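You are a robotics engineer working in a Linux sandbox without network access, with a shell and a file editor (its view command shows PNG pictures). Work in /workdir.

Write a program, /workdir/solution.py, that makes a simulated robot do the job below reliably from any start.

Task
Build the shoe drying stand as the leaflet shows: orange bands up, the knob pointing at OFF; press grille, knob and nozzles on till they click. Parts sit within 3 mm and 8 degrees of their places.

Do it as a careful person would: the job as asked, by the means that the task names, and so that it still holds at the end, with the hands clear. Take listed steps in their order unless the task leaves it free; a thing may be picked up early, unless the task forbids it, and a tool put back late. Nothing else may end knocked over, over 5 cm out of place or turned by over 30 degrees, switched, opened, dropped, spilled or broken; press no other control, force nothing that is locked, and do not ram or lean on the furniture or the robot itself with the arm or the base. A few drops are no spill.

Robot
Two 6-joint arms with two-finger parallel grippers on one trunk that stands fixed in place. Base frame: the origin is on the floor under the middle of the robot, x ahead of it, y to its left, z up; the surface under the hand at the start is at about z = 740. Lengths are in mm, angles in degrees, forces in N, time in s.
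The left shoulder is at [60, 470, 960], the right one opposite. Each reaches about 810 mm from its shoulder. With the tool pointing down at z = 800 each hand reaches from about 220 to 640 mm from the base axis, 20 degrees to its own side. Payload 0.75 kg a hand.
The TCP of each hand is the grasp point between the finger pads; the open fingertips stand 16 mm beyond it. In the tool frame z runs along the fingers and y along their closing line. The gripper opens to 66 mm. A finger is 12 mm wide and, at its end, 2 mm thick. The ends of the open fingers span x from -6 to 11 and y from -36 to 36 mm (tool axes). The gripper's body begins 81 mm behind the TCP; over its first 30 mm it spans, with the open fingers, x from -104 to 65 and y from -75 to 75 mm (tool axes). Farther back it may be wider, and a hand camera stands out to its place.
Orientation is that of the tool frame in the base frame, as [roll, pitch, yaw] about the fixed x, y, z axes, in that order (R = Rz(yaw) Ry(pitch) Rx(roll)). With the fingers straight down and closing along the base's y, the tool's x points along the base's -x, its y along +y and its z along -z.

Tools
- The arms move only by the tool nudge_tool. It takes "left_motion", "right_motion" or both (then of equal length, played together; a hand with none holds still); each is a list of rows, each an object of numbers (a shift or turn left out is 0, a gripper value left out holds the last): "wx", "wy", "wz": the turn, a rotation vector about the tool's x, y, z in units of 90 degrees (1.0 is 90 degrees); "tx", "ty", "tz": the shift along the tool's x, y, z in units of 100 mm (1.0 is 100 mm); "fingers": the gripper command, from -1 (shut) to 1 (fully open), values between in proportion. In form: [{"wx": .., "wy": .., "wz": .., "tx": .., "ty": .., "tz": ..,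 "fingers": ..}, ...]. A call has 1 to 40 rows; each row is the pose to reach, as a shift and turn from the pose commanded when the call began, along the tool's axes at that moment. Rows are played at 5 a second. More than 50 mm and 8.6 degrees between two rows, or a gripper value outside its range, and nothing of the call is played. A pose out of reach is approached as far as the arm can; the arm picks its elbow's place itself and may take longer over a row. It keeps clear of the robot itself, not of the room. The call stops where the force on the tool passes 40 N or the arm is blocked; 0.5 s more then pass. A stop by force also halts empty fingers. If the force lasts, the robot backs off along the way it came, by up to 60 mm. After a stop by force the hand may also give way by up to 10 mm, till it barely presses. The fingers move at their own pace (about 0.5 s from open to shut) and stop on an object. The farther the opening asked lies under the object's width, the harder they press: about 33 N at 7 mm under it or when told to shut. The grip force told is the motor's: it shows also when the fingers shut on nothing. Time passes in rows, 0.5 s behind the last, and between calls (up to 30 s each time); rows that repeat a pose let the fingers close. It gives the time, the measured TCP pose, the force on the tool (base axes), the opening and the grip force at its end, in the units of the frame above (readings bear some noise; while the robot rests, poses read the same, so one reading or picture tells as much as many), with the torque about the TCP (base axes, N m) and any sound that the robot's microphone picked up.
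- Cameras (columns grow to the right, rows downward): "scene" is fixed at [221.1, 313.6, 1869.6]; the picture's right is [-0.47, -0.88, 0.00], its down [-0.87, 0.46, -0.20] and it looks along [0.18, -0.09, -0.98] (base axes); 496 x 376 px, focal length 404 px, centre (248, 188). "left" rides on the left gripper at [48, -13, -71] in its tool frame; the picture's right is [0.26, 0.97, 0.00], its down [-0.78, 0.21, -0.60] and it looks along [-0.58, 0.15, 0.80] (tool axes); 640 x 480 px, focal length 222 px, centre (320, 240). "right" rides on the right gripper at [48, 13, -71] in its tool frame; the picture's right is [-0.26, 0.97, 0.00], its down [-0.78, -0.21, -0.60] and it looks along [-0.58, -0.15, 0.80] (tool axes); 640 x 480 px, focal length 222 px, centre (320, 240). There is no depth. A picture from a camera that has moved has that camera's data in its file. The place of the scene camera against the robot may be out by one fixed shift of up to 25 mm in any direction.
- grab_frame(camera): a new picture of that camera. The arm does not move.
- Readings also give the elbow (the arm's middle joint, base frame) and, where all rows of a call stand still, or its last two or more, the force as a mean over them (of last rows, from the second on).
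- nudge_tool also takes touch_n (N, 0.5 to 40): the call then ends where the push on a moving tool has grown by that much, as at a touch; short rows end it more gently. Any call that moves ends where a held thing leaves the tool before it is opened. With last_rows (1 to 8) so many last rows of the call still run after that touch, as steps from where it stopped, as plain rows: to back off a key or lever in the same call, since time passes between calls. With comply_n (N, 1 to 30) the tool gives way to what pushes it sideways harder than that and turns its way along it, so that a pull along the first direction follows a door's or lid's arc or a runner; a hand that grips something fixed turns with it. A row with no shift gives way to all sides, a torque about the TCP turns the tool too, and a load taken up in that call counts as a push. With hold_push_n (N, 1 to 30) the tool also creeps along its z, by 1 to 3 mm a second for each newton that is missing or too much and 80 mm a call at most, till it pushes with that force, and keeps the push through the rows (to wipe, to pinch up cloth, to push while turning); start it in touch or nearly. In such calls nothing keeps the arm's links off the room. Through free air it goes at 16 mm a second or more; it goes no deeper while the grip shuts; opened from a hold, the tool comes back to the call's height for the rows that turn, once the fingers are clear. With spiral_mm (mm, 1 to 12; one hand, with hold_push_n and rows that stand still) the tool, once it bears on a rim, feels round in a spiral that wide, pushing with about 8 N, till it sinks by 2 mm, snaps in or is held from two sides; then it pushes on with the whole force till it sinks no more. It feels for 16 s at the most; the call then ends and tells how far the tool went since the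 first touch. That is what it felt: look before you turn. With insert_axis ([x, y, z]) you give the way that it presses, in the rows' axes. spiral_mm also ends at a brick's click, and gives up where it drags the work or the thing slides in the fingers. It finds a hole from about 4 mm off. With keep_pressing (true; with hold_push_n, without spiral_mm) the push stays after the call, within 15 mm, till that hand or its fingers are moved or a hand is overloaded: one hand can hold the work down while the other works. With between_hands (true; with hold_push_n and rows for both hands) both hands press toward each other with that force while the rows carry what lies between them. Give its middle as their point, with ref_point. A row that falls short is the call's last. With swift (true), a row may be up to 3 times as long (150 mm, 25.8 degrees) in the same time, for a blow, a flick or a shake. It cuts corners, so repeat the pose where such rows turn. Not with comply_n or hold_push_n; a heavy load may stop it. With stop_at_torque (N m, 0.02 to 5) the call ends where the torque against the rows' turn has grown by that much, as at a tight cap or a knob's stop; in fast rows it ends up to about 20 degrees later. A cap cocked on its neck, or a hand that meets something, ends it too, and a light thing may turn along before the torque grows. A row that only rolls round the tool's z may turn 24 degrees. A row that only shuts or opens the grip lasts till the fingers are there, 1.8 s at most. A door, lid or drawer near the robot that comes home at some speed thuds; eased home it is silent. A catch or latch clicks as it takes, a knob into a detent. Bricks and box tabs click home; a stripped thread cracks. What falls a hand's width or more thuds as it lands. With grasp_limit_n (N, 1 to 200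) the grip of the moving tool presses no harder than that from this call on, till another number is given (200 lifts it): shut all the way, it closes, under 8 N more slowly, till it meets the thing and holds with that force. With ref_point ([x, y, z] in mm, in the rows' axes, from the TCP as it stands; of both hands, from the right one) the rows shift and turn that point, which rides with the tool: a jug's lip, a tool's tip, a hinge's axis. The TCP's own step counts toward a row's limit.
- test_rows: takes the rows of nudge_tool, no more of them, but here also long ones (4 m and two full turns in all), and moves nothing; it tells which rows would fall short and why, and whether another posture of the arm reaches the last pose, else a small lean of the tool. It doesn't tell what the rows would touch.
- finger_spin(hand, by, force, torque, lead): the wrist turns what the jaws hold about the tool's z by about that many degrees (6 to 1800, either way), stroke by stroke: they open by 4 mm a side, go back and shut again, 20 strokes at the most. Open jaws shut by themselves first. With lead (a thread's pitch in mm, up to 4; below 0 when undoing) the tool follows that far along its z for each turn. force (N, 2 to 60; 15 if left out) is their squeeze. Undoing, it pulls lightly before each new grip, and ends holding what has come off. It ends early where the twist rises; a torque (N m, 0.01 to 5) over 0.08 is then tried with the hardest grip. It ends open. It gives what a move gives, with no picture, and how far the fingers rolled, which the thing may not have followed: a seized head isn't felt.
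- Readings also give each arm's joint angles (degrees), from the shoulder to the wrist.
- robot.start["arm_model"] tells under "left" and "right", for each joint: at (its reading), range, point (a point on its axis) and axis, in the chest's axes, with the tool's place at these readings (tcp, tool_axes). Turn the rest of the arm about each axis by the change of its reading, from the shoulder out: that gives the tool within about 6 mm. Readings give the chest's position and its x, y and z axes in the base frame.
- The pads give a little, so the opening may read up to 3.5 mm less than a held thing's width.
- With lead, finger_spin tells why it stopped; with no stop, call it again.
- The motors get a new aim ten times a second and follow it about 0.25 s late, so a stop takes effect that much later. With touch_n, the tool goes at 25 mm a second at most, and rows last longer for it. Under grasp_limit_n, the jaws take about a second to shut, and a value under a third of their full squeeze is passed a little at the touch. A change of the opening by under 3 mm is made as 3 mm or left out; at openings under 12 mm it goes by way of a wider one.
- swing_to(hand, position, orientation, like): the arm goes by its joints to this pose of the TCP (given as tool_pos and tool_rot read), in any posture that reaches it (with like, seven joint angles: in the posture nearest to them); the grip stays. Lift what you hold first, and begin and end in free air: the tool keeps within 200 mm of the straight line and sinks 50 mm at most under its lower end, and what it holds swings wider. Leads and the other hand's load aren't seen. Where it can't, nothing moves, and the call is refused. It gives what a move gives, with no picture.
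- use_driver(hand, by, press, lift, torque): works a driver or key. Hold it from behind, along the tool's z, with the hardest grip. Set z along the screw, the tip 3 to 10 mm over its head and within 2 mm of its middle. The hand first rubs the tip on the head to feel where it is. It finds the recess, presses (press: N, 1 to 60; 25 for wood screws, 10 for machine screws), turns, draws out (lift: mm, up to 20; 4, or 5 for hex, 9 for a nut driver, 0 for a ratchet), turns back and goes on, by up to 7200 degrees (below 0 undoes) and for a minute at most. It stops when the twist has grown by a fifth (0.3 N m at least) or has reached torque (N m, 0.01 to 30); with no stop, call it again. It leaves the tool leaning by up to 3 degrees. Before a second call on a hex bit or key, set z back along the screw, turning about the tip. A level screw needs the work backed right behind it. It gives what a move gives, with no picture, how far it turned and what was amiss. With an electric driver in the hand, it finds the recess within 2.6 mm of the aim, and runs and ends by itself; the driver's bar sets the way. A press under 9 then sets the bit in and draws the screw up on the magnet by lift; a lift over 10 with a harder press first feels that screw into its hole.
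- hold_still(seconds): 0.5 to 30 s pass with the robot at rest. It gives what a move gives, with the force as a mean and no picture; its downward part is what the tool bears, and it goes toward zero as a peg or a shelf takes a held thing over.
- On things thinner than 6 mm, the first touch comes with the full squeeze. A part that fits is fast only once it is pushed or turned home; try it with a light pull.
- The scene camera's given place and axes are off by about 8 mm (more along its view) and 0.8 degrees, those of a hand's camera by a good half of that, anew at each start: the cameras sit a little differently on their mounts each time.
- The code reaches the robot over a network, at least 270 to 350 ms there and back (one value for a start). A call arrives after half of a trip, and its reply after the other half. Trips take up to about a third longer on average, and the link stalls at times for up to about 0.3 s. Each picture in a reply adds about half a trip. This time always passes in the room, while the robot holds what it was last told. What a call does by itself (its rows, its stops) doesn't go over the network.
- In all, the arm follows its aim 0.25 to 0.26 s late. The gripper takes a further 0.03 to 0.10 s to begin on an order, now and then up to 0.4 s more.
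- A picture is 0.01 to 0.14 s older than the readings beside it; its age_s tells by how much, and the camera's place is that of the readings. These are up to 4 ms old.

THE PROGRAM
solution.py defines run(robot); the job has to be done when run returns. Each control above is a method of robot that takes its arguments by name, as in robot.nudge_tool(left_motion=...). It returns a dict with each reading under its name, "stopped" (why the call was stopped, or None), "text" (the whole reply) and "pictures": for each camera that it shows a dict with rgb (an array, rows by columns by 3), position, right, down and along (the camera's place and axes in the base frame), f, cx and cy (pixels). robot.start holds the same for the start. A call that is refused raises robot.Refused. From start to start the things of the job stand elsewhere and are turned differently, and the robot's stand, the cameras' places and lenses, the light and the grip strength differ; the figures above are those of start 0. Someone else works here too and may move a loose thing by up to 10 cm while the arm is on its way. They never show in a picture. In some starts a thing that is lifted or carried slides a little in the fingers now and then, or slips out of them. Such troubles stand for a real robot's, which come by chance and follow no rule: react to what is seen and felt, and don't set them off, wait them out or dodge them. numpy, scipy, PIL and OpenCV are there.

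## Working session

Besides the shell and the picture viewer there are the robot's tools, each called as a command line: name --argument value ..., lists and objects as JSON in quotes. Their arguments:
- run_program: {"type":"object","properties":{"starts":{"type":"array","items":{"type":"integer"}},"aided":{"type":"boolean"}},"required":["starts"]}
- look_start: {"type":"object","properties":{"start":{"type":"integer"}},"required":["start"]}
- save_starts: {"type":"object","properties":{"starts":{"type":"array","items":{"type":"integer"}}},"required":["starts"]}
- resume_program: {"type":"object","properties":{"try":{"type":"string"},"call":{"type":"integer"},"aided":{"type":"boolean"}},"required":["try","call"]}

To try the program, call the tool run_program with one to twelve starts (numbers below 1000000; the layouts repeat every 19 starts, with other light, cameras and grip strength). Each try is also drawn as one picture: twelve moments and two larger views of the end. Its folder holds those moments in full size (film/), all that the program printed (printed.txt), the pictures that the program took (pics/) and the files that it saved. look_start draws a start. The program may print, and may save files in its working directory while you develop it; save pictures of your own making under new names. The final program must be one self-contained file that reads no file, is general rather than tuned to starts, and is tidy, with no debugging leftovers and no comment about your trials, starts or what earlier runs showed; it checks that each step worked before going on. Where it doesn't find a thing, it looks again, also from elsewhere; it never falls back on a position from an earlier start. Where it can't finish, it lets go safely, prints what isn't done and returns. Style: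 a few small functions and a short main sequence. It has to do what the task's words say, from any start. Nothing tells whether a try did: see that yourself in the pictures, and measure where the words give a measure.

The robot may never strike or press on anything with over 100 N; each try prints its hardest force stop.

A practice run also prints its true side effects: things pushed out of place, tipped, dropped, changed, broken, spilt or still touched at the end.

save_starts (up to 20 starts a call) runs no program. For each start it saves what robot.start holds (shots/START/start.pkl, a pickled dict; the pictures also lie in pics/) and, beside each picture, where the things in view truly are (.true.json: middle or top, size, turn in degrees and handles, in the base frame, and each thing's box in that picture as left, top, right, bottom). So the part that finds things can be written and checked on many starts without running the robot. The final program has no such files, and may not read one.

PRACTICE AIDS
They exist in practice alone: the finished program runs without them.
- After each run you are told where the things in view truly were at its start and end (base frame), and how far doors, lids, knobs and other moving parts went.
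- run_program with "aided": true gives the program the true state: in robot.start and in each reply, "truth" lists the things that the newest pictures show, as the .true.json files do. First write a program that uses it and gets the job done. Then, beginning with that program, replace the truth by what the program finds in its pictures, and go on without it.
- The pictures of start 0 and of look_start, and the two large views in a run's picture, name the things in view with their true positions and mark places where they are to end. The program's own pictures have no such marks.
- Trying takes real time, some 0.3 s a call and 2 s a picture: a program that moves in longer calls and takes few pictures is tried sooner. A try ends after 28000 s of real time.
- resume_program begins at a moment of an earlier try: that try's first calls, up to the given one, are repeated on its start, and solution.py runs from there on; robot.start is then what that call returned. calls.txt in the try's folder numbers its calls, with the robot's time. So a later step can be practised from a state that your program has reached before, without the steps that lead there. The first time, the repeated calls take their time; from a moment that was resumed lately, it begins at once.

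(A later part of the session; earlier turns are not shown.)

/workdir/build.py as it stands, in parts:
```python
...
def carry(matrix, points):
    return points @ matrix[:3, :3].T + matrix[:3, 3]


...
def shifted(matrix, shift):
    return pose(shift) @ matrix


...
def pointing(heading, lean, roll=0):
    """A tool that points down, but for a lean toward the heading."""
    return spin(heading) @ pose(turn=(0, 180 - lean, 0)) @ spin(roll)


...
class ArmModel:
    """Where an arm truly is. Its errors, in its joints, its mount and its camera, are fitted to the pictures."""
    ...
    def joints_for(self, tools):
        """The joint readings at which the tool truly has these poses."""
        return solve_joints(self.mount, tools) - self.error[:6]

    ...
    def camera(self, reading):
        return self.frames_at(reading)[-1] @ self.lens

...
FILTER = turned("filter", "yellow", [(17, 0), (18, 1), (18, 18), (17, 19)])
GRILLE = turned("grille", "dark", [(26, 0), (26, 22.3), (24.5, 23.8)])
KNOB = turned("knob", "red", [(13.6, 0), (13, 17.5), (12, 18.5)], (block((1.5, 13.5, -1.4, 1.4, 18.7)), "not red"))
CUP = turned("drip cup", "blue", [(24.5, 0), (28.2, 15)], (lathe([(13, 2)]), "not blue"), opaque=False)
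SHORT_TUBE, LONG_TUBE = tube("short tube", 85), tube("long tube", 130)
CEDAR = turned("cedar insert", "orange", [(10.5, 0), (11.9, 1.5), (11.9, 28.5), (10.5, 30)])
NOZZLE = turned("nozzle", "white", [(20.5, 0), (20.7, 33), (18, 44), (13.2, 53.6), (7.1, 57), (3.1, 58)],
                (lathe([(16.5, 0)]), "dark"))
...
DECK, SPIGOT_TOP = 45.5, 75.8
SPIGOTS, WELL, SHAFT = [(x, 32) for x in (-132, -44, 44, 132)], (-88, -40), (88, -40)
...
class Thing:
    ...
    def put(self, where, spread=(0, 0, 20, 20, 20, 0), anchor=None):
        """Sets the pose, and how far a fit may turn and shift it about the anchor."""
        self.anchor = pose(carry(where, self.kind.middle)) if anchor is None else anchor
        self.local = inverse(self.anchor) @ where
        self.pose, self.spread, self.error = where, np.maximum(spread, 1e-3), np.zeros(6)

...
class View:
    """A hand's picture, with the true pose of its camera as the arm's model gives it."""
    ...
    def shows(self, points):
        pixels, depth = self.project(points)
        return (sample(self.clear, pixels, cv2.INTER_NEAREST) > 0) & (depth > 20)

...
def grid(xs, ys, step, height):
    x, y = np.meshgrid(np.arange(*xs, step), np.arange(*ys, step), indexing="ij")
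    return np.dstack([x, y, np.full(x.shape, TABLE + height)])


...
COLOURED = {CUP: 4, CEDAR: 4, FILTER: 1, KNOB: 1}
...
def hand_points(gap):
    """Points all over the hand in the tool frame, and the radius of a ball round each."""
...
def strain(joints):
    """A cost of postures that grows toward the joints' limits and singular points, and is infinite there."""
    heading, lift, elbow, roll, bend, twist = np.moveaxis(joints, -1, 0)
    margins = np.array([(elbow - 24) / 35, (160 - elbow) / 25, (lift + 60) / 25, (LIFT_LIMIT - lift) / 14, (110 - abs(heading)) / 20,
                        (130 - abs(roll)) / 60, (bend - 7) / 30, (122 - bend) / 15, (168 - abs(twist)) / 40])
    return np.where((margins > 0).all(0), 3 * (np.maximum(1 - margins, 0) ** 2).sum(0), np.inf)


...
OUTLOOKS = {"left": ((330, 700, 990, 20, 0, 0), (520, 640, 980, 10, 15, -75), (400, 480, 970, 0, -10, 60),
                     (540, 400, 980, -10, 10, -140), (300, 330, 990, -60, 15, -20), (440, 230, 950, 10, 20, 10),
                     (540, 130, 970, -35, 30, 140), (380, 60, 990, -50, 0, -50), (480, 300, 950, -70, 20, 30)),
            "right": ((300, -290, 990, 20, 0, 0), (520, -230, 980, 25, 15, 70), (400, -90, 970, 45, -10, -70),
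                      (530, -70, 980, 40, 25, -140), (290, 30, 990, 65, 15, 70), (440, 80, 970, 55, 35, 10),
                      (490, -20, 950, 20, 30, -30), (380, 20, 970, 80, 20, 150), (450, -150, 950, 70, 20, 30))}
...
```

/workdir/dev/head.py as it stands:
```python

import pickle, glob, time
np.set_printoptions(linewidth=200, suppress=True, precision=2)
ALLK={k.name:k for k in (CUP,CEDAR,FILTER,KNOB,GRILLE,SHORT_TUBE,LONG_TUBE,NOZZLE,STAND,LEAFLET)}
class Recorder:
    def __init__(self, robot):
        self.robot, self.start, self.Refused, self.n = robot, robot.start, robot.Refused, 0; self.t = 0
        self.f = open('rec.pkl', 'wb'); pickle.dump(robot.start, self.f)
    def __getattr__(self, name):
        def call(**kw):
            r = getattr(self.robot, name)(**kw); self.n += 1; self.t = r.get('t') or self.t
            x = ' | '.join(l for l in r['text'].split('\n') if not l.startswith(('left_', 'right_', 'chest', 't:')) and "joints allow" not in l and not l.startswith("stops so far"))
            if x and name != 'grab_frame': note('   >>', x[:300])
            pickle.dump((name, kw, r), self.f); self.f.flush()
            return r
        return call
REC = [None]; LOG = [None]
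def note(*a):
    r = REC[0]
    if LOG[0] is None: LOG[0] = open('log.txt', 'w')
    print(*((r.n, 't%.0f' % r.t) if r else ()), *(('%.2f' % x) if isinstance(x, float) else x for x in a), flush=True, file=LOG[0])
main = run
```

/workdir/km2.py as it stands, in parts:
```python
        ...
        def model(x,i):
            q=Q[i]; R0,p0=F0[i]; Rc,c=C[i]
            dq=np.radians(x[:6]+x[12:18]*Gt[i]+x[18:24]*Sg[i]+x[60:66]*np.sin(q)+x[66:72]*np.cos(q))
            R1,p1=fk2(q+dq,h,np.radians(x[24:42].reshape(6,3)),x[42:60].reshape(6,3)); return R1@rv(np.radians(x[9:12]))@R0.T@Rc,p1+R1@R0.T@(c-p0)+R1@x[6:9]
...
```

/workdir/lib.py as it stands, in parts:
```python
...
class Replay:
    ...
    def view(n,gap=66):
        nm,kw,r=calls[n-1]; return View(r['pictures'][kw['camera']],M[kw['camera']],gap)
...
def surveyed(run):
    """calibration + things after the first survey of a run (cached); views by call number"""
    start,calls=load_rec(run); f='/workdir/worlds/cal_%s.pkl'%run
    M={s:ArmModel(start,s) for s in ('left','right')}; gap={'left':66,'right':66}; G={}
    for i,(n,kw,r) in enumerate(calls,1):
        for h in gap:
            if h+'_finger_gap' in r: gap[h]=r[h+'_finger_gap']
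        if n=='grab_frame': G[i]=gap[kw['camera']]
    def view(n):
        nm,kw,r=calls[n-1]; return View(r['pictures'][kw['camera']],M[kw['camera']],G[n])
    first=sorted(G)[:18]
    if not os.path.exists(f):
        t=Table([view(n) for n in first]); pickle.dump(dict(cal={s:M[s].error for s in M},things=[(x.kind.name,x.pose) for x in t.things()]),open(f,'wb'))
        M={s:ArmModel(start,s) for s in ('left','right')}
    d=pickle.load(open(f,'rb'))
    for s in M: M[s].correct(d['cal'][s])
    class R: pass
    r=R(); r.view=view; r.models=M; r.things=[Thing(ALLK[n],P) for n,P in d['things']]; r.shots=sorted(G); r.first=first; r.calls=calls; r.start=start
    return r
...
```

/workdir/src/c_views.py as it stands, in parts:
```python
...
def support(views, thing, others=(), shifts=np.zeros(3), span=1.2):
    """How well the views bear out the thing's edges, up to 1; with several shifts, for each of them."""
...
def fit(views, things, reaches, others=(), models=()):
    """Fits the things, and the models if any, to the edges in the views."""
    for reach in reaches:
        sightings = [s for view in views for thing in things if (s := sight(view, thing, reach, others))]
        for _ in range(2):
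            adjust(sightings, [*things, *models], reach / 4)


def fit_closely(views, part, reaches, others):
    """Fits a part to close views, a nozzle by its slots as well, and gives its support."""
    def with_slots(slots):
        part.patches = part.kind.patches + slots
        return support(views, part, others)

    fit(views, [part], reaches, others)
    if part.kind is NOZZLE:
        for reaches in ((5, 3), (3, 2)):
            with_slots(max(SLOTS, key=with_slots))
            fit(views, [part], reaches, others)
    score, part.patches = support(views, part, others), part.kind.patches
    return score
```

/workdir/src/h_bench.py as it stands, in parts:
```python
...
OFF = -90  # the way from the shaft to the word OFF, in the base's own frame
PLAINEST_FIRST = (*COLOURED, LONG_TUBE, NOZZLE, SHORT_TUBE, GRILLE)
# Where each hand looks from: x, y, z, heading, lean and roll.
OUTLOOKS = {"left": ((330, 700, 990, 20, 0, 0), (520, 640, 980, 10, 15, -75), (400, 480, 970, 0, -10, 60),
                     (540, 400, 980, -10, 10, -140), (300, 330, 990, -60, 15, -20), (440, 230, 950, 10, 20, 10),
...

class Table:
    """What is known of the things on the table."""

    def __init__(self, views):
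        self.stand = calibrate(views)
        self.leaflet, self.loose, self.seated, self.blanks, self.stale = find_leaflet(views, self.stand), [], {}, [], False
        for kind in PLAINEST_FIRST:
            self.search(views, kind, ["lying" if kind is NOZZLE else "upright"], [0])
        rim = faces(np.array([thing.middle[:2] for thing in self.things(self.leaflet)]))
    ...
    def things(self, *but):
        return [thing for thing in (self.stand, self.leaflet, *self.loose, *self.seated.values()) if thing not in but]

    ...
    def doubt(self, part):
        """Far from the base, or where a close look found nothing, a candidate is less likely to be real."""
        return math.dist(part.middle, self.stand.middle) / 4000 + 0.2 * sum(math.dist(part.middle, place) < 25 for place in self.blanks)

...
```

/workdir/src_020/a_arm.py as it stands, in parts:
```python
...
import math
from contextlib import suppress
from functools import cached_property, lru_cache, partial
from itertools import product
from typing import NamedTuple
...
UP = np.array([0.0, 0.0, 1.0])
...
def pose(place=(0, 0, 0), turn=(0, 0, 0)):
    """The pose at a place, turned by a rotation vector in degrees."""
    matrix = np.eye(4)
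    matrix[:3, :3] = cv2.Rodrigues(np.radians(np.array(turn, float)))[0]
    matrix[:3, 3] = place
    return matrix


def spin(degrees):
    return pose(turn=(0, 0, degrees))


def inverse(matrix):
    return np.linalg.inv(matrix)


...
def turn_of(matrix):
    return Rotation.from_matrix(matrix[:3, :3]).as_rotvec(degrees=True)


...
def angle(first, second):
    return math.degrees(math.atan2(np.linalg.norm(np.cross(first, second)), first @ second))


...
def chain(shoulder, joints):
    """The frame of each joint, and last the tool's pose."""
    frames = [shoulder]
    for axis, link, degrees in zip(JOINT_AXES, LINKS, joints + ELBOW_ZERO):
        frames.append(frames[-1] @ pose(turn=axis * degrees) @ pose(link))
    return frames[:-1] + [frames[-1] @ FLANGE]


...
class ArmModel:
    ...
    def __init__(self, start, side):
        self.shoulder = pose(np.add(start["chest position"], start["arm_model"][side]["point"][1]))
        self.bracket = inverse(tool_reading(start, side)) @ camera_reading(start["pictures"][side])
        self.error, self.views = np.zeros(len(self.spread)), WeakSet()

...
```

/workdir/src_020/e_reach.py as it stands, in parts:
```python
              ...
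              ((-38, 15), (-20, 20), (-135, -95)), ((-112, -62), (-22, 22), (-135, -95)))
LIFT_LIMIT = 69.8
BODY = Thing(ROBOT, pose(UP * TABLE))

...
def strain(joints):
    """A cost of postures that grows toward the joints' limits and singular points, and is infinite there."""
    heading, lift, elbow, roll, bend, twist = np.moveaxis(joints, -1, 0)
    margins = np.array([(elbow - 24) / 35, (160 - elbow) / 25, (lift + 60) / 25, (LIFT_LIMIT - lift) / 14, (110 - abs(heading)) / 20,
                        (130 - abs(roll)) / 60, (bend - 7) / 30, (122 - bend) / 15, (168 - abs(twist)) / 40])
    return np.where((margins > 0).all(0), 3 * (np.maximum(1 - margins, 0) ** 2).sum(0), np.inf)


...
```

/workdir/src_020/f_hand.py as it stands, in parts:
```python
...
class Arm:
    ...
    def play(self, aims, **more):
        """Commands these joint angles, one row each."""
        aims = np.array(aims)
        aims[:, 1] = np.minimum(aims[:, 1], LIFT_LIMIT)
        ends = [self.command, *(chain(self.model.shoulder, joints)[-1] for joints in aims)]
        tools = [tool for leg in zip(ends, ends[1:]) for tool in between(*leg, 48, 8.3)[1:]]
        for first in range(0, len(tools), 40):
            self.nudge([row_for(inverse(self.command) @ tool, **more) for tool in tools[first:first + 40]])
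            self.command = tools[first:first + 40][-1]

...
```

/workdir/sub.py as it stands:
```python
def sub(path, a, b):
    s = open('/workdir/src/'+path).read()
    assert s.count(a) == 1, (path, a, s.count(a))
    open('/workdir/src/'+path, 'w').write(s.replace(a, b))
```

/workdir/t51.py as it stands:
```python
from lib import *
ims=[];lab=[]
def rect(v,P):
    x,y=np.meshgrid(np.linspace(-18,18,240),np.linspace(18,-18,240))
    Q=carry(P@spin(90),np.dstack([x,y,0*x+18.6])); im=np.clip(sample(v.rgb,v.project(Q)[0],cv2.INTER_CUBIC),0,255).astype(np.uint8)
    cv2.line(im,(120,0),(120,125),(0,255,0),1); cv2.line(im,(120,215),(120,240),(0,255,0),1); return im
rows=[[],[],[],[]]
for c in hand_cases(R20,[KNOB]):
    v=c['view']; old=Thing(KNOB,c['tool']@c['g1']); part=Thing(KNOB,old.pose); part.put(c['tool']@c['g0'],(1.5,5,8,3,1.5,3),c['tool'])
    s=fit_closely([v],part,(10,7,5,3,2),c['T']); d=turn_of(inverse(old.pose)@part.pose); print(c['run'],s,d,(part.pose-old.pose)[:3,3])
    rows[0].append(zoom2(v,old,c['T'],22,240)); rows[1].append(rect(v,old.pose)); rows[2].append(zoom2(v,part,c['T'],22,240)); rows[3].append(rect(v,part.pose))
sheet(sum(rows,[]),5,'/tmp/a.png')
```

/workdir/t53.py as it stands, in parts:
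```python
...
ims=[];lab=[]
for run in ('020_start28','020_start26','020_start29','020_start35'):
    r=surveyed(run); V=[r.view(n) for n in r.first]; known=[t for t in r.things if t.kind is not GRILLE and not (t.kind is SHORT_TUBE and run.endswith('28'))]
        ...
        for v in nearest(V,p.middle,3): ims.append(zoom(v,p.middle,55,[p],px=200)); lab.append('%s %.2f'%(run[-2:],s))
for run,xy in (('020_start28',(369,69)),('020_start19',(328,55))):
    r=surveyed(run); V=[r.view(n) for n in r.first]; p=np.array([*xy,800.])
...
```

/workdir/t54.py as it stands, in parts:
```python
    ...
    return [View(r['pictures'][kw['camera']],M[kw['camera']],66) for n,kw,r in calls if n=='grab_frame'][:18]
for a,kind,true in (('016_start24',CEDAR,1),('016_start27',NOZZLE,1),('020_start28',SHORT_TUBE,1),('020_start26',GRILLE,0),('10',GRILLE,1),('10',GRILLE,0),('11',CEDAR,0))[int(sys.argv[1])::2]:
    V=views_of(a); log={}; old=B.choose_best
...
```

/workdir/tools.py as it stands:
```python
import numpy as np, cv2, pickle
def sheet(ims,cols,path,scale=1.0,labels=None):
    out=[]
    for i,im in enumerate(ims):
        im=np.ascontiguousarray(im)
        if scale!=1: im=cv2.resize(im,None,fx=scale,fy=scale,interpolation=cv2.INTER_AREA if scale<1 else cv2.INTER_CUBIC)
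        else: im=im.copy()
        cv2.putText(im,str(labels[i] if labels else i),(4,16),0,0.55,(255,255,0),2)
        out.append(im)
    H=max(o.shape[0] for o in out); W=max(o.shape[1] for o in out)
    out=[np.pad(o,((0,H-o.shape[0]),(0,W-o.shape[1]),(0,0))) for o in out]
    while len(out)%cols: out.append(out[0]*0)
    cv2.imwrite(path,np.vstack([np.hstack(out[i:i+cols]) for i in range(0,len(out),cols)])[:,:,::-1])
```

View /tmp/a.png

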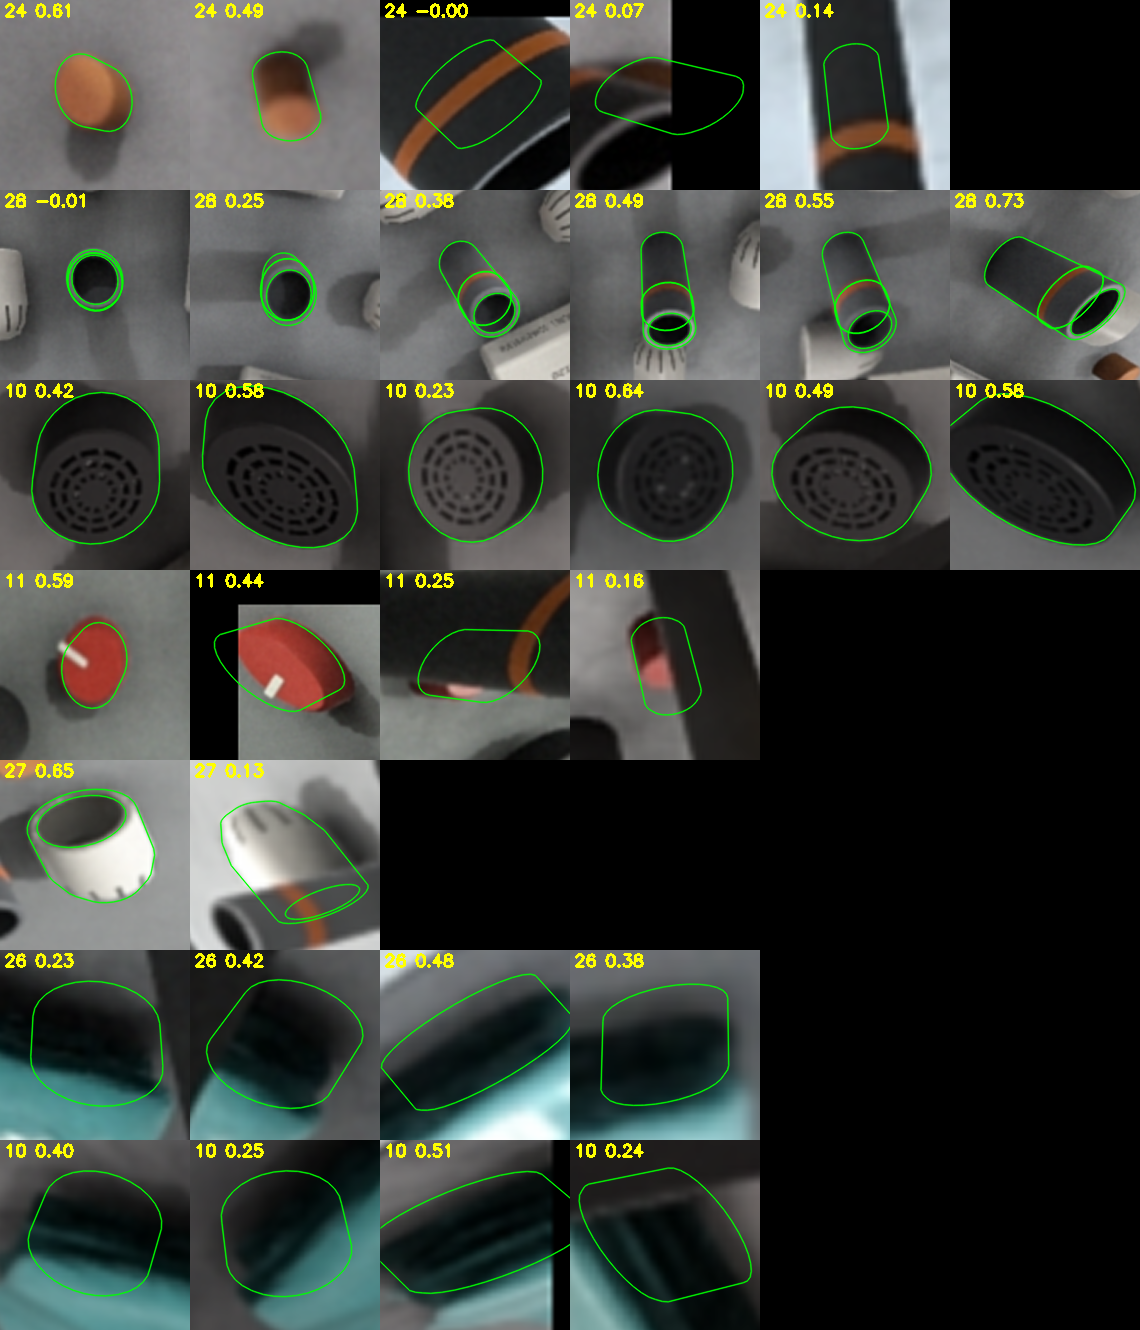

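```bash
cd /workdir; python - <<'EOF'
from sub import sub
sub('h_bench.py','''PLAINEST_FIRST = (*COLOURED, LONG_TUBE, NOZZLE, SHORT_TUBE, GRILLE)''','''PLAINEST_FIRST = (CUP, LONG_TUBE, FILTER, KNOB, CEDAR, NOZZLE, SHORT_TUBE, GRILLE)''')
sub('h_bench.py','''        return math.dist(part.middle, self.stand.middle) / 4000 + 0.2 * sum(math.dist(part.middle, place) < 25 for place in self.blanks)''',
'''        far = max(math.dist(part.middle, self.stand.middle) - 520, 0)
        return far / 500 + 0.2 * sum(math.dist(part.middle, place) < 25 for place in self.blanks)''')
EOF
cat > t55.py <<'EOF'
from lib import *
r=surveyed('020_start22'); V=[r.view(n) for n in r.first]
P=grid((240,741),(-400,801),50,15); c=np.zeros(P.shape[:2],int)
for v in V:
    Q=P.reshape(-1,3); d=np.linalg.norm(Q-v.eye,axis=1); c+=(v.shows(Q)&((v.eye[2]-Q[:,2])/d>0.45)).reshape(c.shape)
print('    ',*('%4d'%y for y in P[0,::-1,1]))
for x,row in zip(P[::-1,0,0],c[::-1,::-1]): print('%4d'%x,*('%4d'%n for n in row))
EOF
python t55.py
```

```text
      800  750  700  650  600  550  500  450  400  350  300  250  200  150  100   50    0  -50 -100 -150 -200 -250 -300 -350 -400
 740    1    1    2    4    2    1    1    1    2    5    6    8    9    9   11    8    8    8    7    5    4    5    4    4    3
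 690    1    1    2    3    3    1    1    2    4    5    7    8   11   11    9   11   10    9    7    5    5    5    5    5    3
 640    2    2    3    3    3    2    1    3    4    6    6    8   12   11    9   10   11   11    8    7    6    6    5    5    3
 590    2    2    3    2    4    3    3    2    5    5    8    9    9   10   11   11   12   11    9    8    7    6    5    4    3
 540    2    2    3    3    4    4    3    4    5    5    8    7    9    9   12   11   12   11    8    7    5    5    4    3    2
 490    2    2    3    4    5    6    5    6    7    5    6    6    8   11   11   11   11    7    7    5    4    5    5    2    1
 440    2    2    4    4    6    8    8    8    9    7    8    8   10   12   10    8    9    8    6    5    5    4    3    3    1
 390    2    2    3    4    5    6    8    8    7    7    9    8    8   10    7    8    8    8    7    4    5    4    3    3    3
 340    2    2    3    3    4    6    6    6    6    5    5    7    9    8    7    7    7    7    5    4    4    3    3    3    3
 290    2    2    3    3    3    2    3    5    4    3    5    7    9    9    8    6    6    4    5    6    5    4    3    3    3
 240    2    2    3    3    1    1    2    2    3    3    4    5    8    7    6    7    7    4    5    5    4    3    2    2    2
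```

```bash
cd /workdir; cat > t56.py <<'EOF'
from lib import *
r=surveyed('020_start22'); start=r.start; M={s:ArmModel(start,s) for s in ('left','right')}
pic=r.calls[r.first[0]-1][2]['pictures']['left']
P=grid((260,721),(-380,781),20,15); Q=P.reshape(-1,3); V={}
for n in (r.first[0],r.first[-1]):
    s=r.calls[n-1][1]['camera']; V[s]=View(r.calls[n-1][2]['pictures'][s],M[s],66)
def seen(side,o):
    v=V[side]; tool=shifted(pointing(*o[3:]),o[:3]); v.camera=tool@M[side].lens; v.eye=v.camera[:3,3]
    d=np.linalg.norm(Q-v.eye,axis=1); return v.shows(Q)&((v.eye[2]-Q[:,2])/d>0.5)
c=sum(seen(s,o).astype(int) for s in OUTLOOKS for o in OUTLOOKS[s]); print(np.bincount(c)[:6])
rng=np.random.default_rng(0); C=[]
for i in range(6000):
    s=('left','right')[i%2]; o=(int(rng.integers(28,55))*10,int(rng.integers(30,76))*10 if s=='left' else int(rng.integers(-40,-5))*10,980,int(rng.integers(-4,5))*10,int(rng.integers(0,6))*5,int(rng.integers(-14,15))*10)
    tool=shifted(pointing(*o[3:]),o[:3])
    if strain(M[s].joints_for(tool))<1.2 and carry(tool,hand_points(66)[0])[:,0].max()<590: C.append((s,o,seen(s,o)))
for k in range(5):
    s,o,m=min(C,key=lambda x:(1/(1+c+x[2])**2).sum()); c=c+m; print(s,o,np.bincount(c)[:6],M[s].joints_for(shifted(pointing(*o[3:]),o[:3])))
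for s in OUTLOOKS: print([ (round(carry(shifted(pointing(*o[3:]),o[:3]),hand_points(66)[0])[:,0].max()),round(M[s].joints_for(shifted(pointing(*o[3:]),o[:3]))[5])) for o in OUTLOOKS[s]])
EOF
python t56.py
```

```text
[  0  56 163 204 156 183]
left (310, 640, 980, 30, 0, 40) [  0  10  85 198 231 203] [ 34.23  -8.53 115.1    0.    73.43  44.23]
left (470, 750, 980, -30, 20, 140) [  0   4  36 137 216 266] [  41.86   23.39   74.97  -19.57   76.   -144.3 ]
right (330, -230, 980, -40, 25, -140) [  0   0  21  97 193 240] [ 55.12   2.79 105.77 -25.79  75.36 -37.39]
left (490, 380, 980, -30, 25, -110) [  0   0   4  55 155 238] [ -7.6    2.97 105.53 -12.35  48.84 -81.32]
left (310, 550, 980, 40, 0, 50) [  0   0   4  28 106 194] [ 17.77 -16.04 122.48   0.    73.56  27.77]
[(443, 20), (576, -62), (497, 61), (598, -138), (386, 20), (514, -47), (566, 140), (492, -52), (549, 93)]
[(413, 17), (591, 73), (488, -67), (566, -139), (392, 70), (492, 11), (525, 7), (454, 122), (537, -11)]
```

```bash
cd /workdir; python - <<'EOF'
from sub import sub
import re
s=open('src/h_bench.py').read(); a=s.index('OUTLOOKS ='); b=s.index('class Table')
s=s[:a]+'''OUTLOOKS = {"left": ((310, 640, 980, 30, 0, 40), (330, 700, 990, 20, 0, 0), (470, 750, 980, -30, 20, 140),
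                     (520, 640, 980, 10, 15, -75), (400, 480, 970, 0, -10, 60), (490, 380, 980, -30, 25, -110),
                     (540, 400, 980, -10, 10, -140), (300, 330, 990, -60, 15, -20), (440, 230, 950, 10, 20, 10),
                     (380, 60, 990, -50, 0, -50), (480, 300, 950, -70, 20, 30), (540, 130, 970, -35, 30, 140)),
            "right": ((300, -290, 990, 20, 0, 0), (330, -230, 980, -40, 25, -140), (520, -230, 980, 25, 15, 70),
                      (400, -90, 970, 45, -10, -70), (530, -70, 980, 40, 25, -140), (490, -20, 950, 20, 30, -30),
                      (440, 80, 970, 55, 35, 10), (290, 30, 990, 65, 15, 70), (380, 20, 970, 80, 20, 150),
                      (450, -150, 950, 70, 20, 30))}


'''+s[b:]
open('src/h_bench.py','w').write(s)

# joint ranges
sub('f_hand.py','''        aims = np.array(aims)
        aims[:, 1] = np.minimum(aims[:, 1], LIFT_LIMIT)
        ends = [self.command, *(chain(self.model.shoulder, joints)[-1] for joints in aims)]''','''        ends = [self.command, *(chain(self.model.shoulder, joints)[-1] for joints in np.clip(aims, *self.model.ranges))]''')
sub('e_reach.py','LIFT_LIMIT = 69.8\n','')
sub('e_reach.py','(LIFT_LIMIT - lift)','(69.8 - lift)')
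sub('a_arm.py','''        self.error, self.views =''','''        self.ranges = (np.delete(start["arm_model"][side]["range"], 2, axis=0) + (0.2, -0.2)).T
        self.error, self.views =''')

# pointer fit
sub('a_arm.py','from contextlib import suppress\n','from contextlib import suppress\nfrom copy import copy\n')
sub('c_views.py','''def fit_closely(views, part, reaches, others):
    """Fits a part to close views, a nozzle by its slots as well, and gives its support."""''','''def fit_pointer(views, knob):
    """Turns the knob to where its pointer runs, which is also seen in front of a finger."""
    pointer, views = Thing(KNOB, knob.pose), [copy(view) for view in views]
    pointer.patches = KNOB.patches[1:]
    pointer.put(knob.pose, (0, 0, 20, 1, 1, 0), knob.pose)
    for view in views:
        view.clear = np.ones_like(view.clear)
    fit(views, [pointer], (3, 2, 2))
    knob.pose = knob.pose @ spin(pointer.error[2])


def fit_closely(views, part, reaches, others):
    """Fits a part to close views, the knob and a nozzle by their markings as well, and gives its support."""''')
sub('c_views.py','''    if part.kind is NOZZLE:
        for reaches''','''    if part.kind is KNOB:
        fit_pointer(views, part)
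    if part.kind is NOZZLE:
        for reaches''')
EOF
sed -i 's/first=sorted(G)\[:18\]/first=sorted(G)[:18 if run<"021" else 22]/' lib.py
cat >> t51.py <<'EOF'
EOF
rm -f /tmp/a.png; python t51.py; python - <<'EOF'
import sys; sys.path.insert(0,'/workdir')
from lib import *
for run,n in (('020_start19',97),('020_start22',98),('020_start26',100),('020_start29',96),('020_start35',97),('020_start28',114)):
    r=surveyed(run); stand=r.things[0]; shaft=carry(stand.pose,np.array([*SHAFT,DECK+19.7]))
    V=[r.view(n)]+sorted([v for v in (r.view(m) for m in r.shots if n<m<470) if v.shows(shaft[None]+np.array([[0,0,0],[15,0,0],[-15,0,0],[0,15,0],[0,-15,0]])).all() and angle(v.eye-shaft,UP)<50],key=lambda v:np.linalg.norm(v.eye-shaft))[:5]
    o=[]
    for v in V:
        P=stand.pose@pose((*SHAFT,DECK+1),(0,0,OFF)); k=Thing(KNOB,P); k.put(P,(2,2,5,2,2,2)); s=fit_closely([v],k,(4,3,2),[])
        if s>0.4: o.append('%.1f(%.0fmm)'%(turn_of(inverse(P)@k.pose)[2],np.linalg.norm(v.eye-shaft)))
    print(run,*o)
EOF
```

```text
020_start19 0.7313049186359752 [-1.08  0.   -1.97] [-0.05  0.04 -0.31]
020_start22 0.5807888261203108 [0.16 0.04 0.6 ] [-0.01 -0.03 -0.06]
020_start26 0.5952163798468454 [0.01 0.07 2.85] [-0.1   0.09 -0.15]
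020_start29 0.6970007018609481 [ 0.02 -0.15 -3.23] [ 0.04 -0.04  0.1 ]
020_start35 0.6534092262813023 [-0.03 -0.31  3.09] [-0.09  0.06  0.28]
020_start19 -1.7(144mm) -0.5(155mm) -1.2(209mm) -1.7(246mm) -4.5(277mm) -0.7(285mm)
020_start22 -1.8(151mm) -0.9(260mm) -0.8(283mm) 0.5(287mm) -1.5(289mm) -0.3(296mm)
020_start26 4.1(157mm) 2.6(227mm) 3.1(254mm) 2.9(263mm) 2.4(299mm)
020_start29 -5.4(140mm) -4.3(227mm) -4.3(236mm) -4.1(244mm)
020_start35 6.6(154mm) 5.0(195mm) 5.3(257mm) 7.3(258mm) 5.3(266mm) 5.1(282mm)
020_start28 -0.8(142mm) -1.7(165mm) -0.5(180mm) -1.5(215mm) 0.3(232mm) -1.0(236mm)
```

View /tmp/a.png

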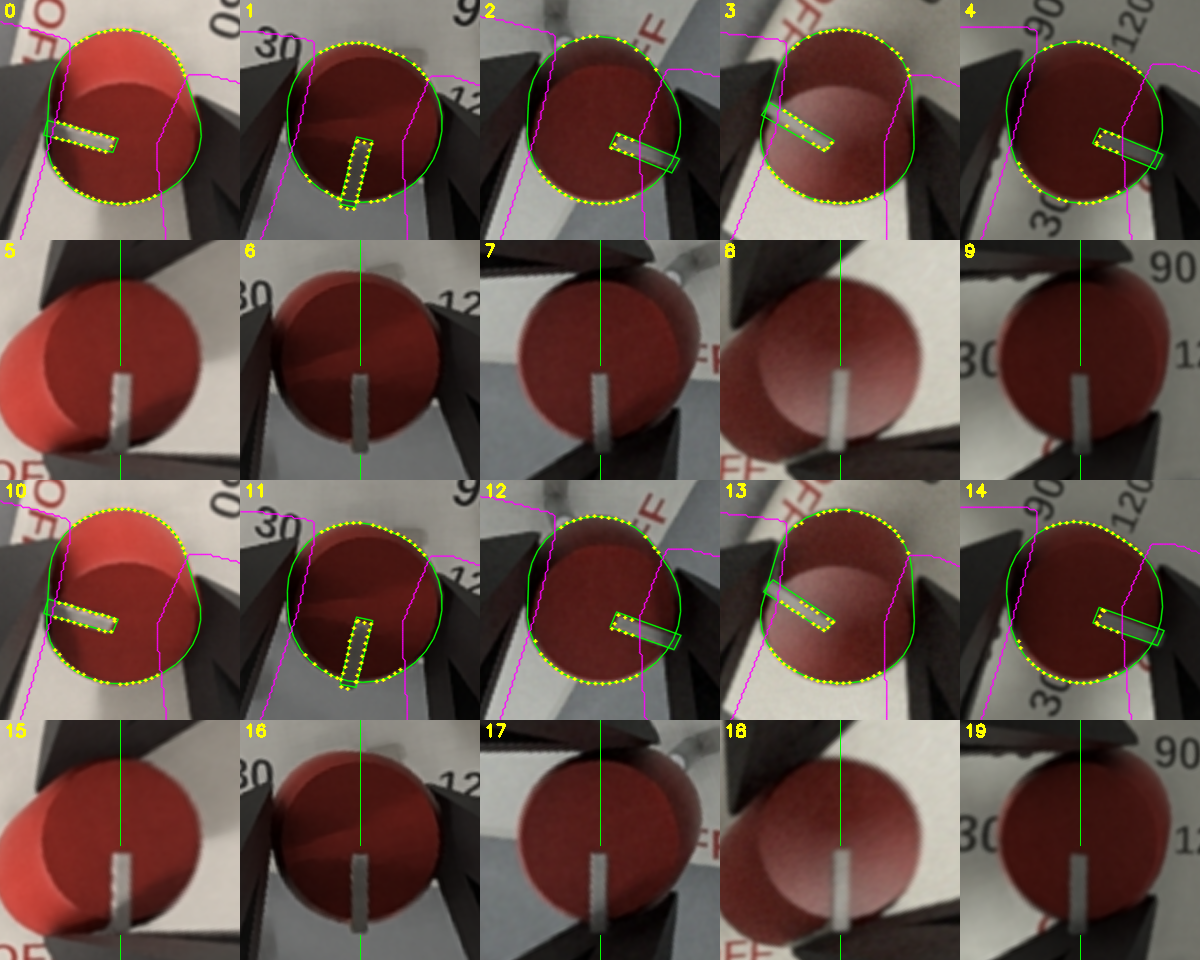

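```bash
cd /workdir; wc -l src/*; cat mk.sh; ls dev
```

```text
  166 src/a_arm.py
  119 src/b_things.py
  205 src/c_views.py
  154 src/d_find.py
   91 src/e_reach.py
  133 src/f_hand.py
   81 src/g_plan.py
  117 src/h_bench.py
  274 src/i_work.py
 1340 total
cd /workdir; cat src/*.py dev/head.py "$1" > solution.py; python -m py_compile solution.py
e1.py
e2.py
e3.py
e4.py
e5.py
e6.py
e7.py
e8.py
full.py
head.py
```

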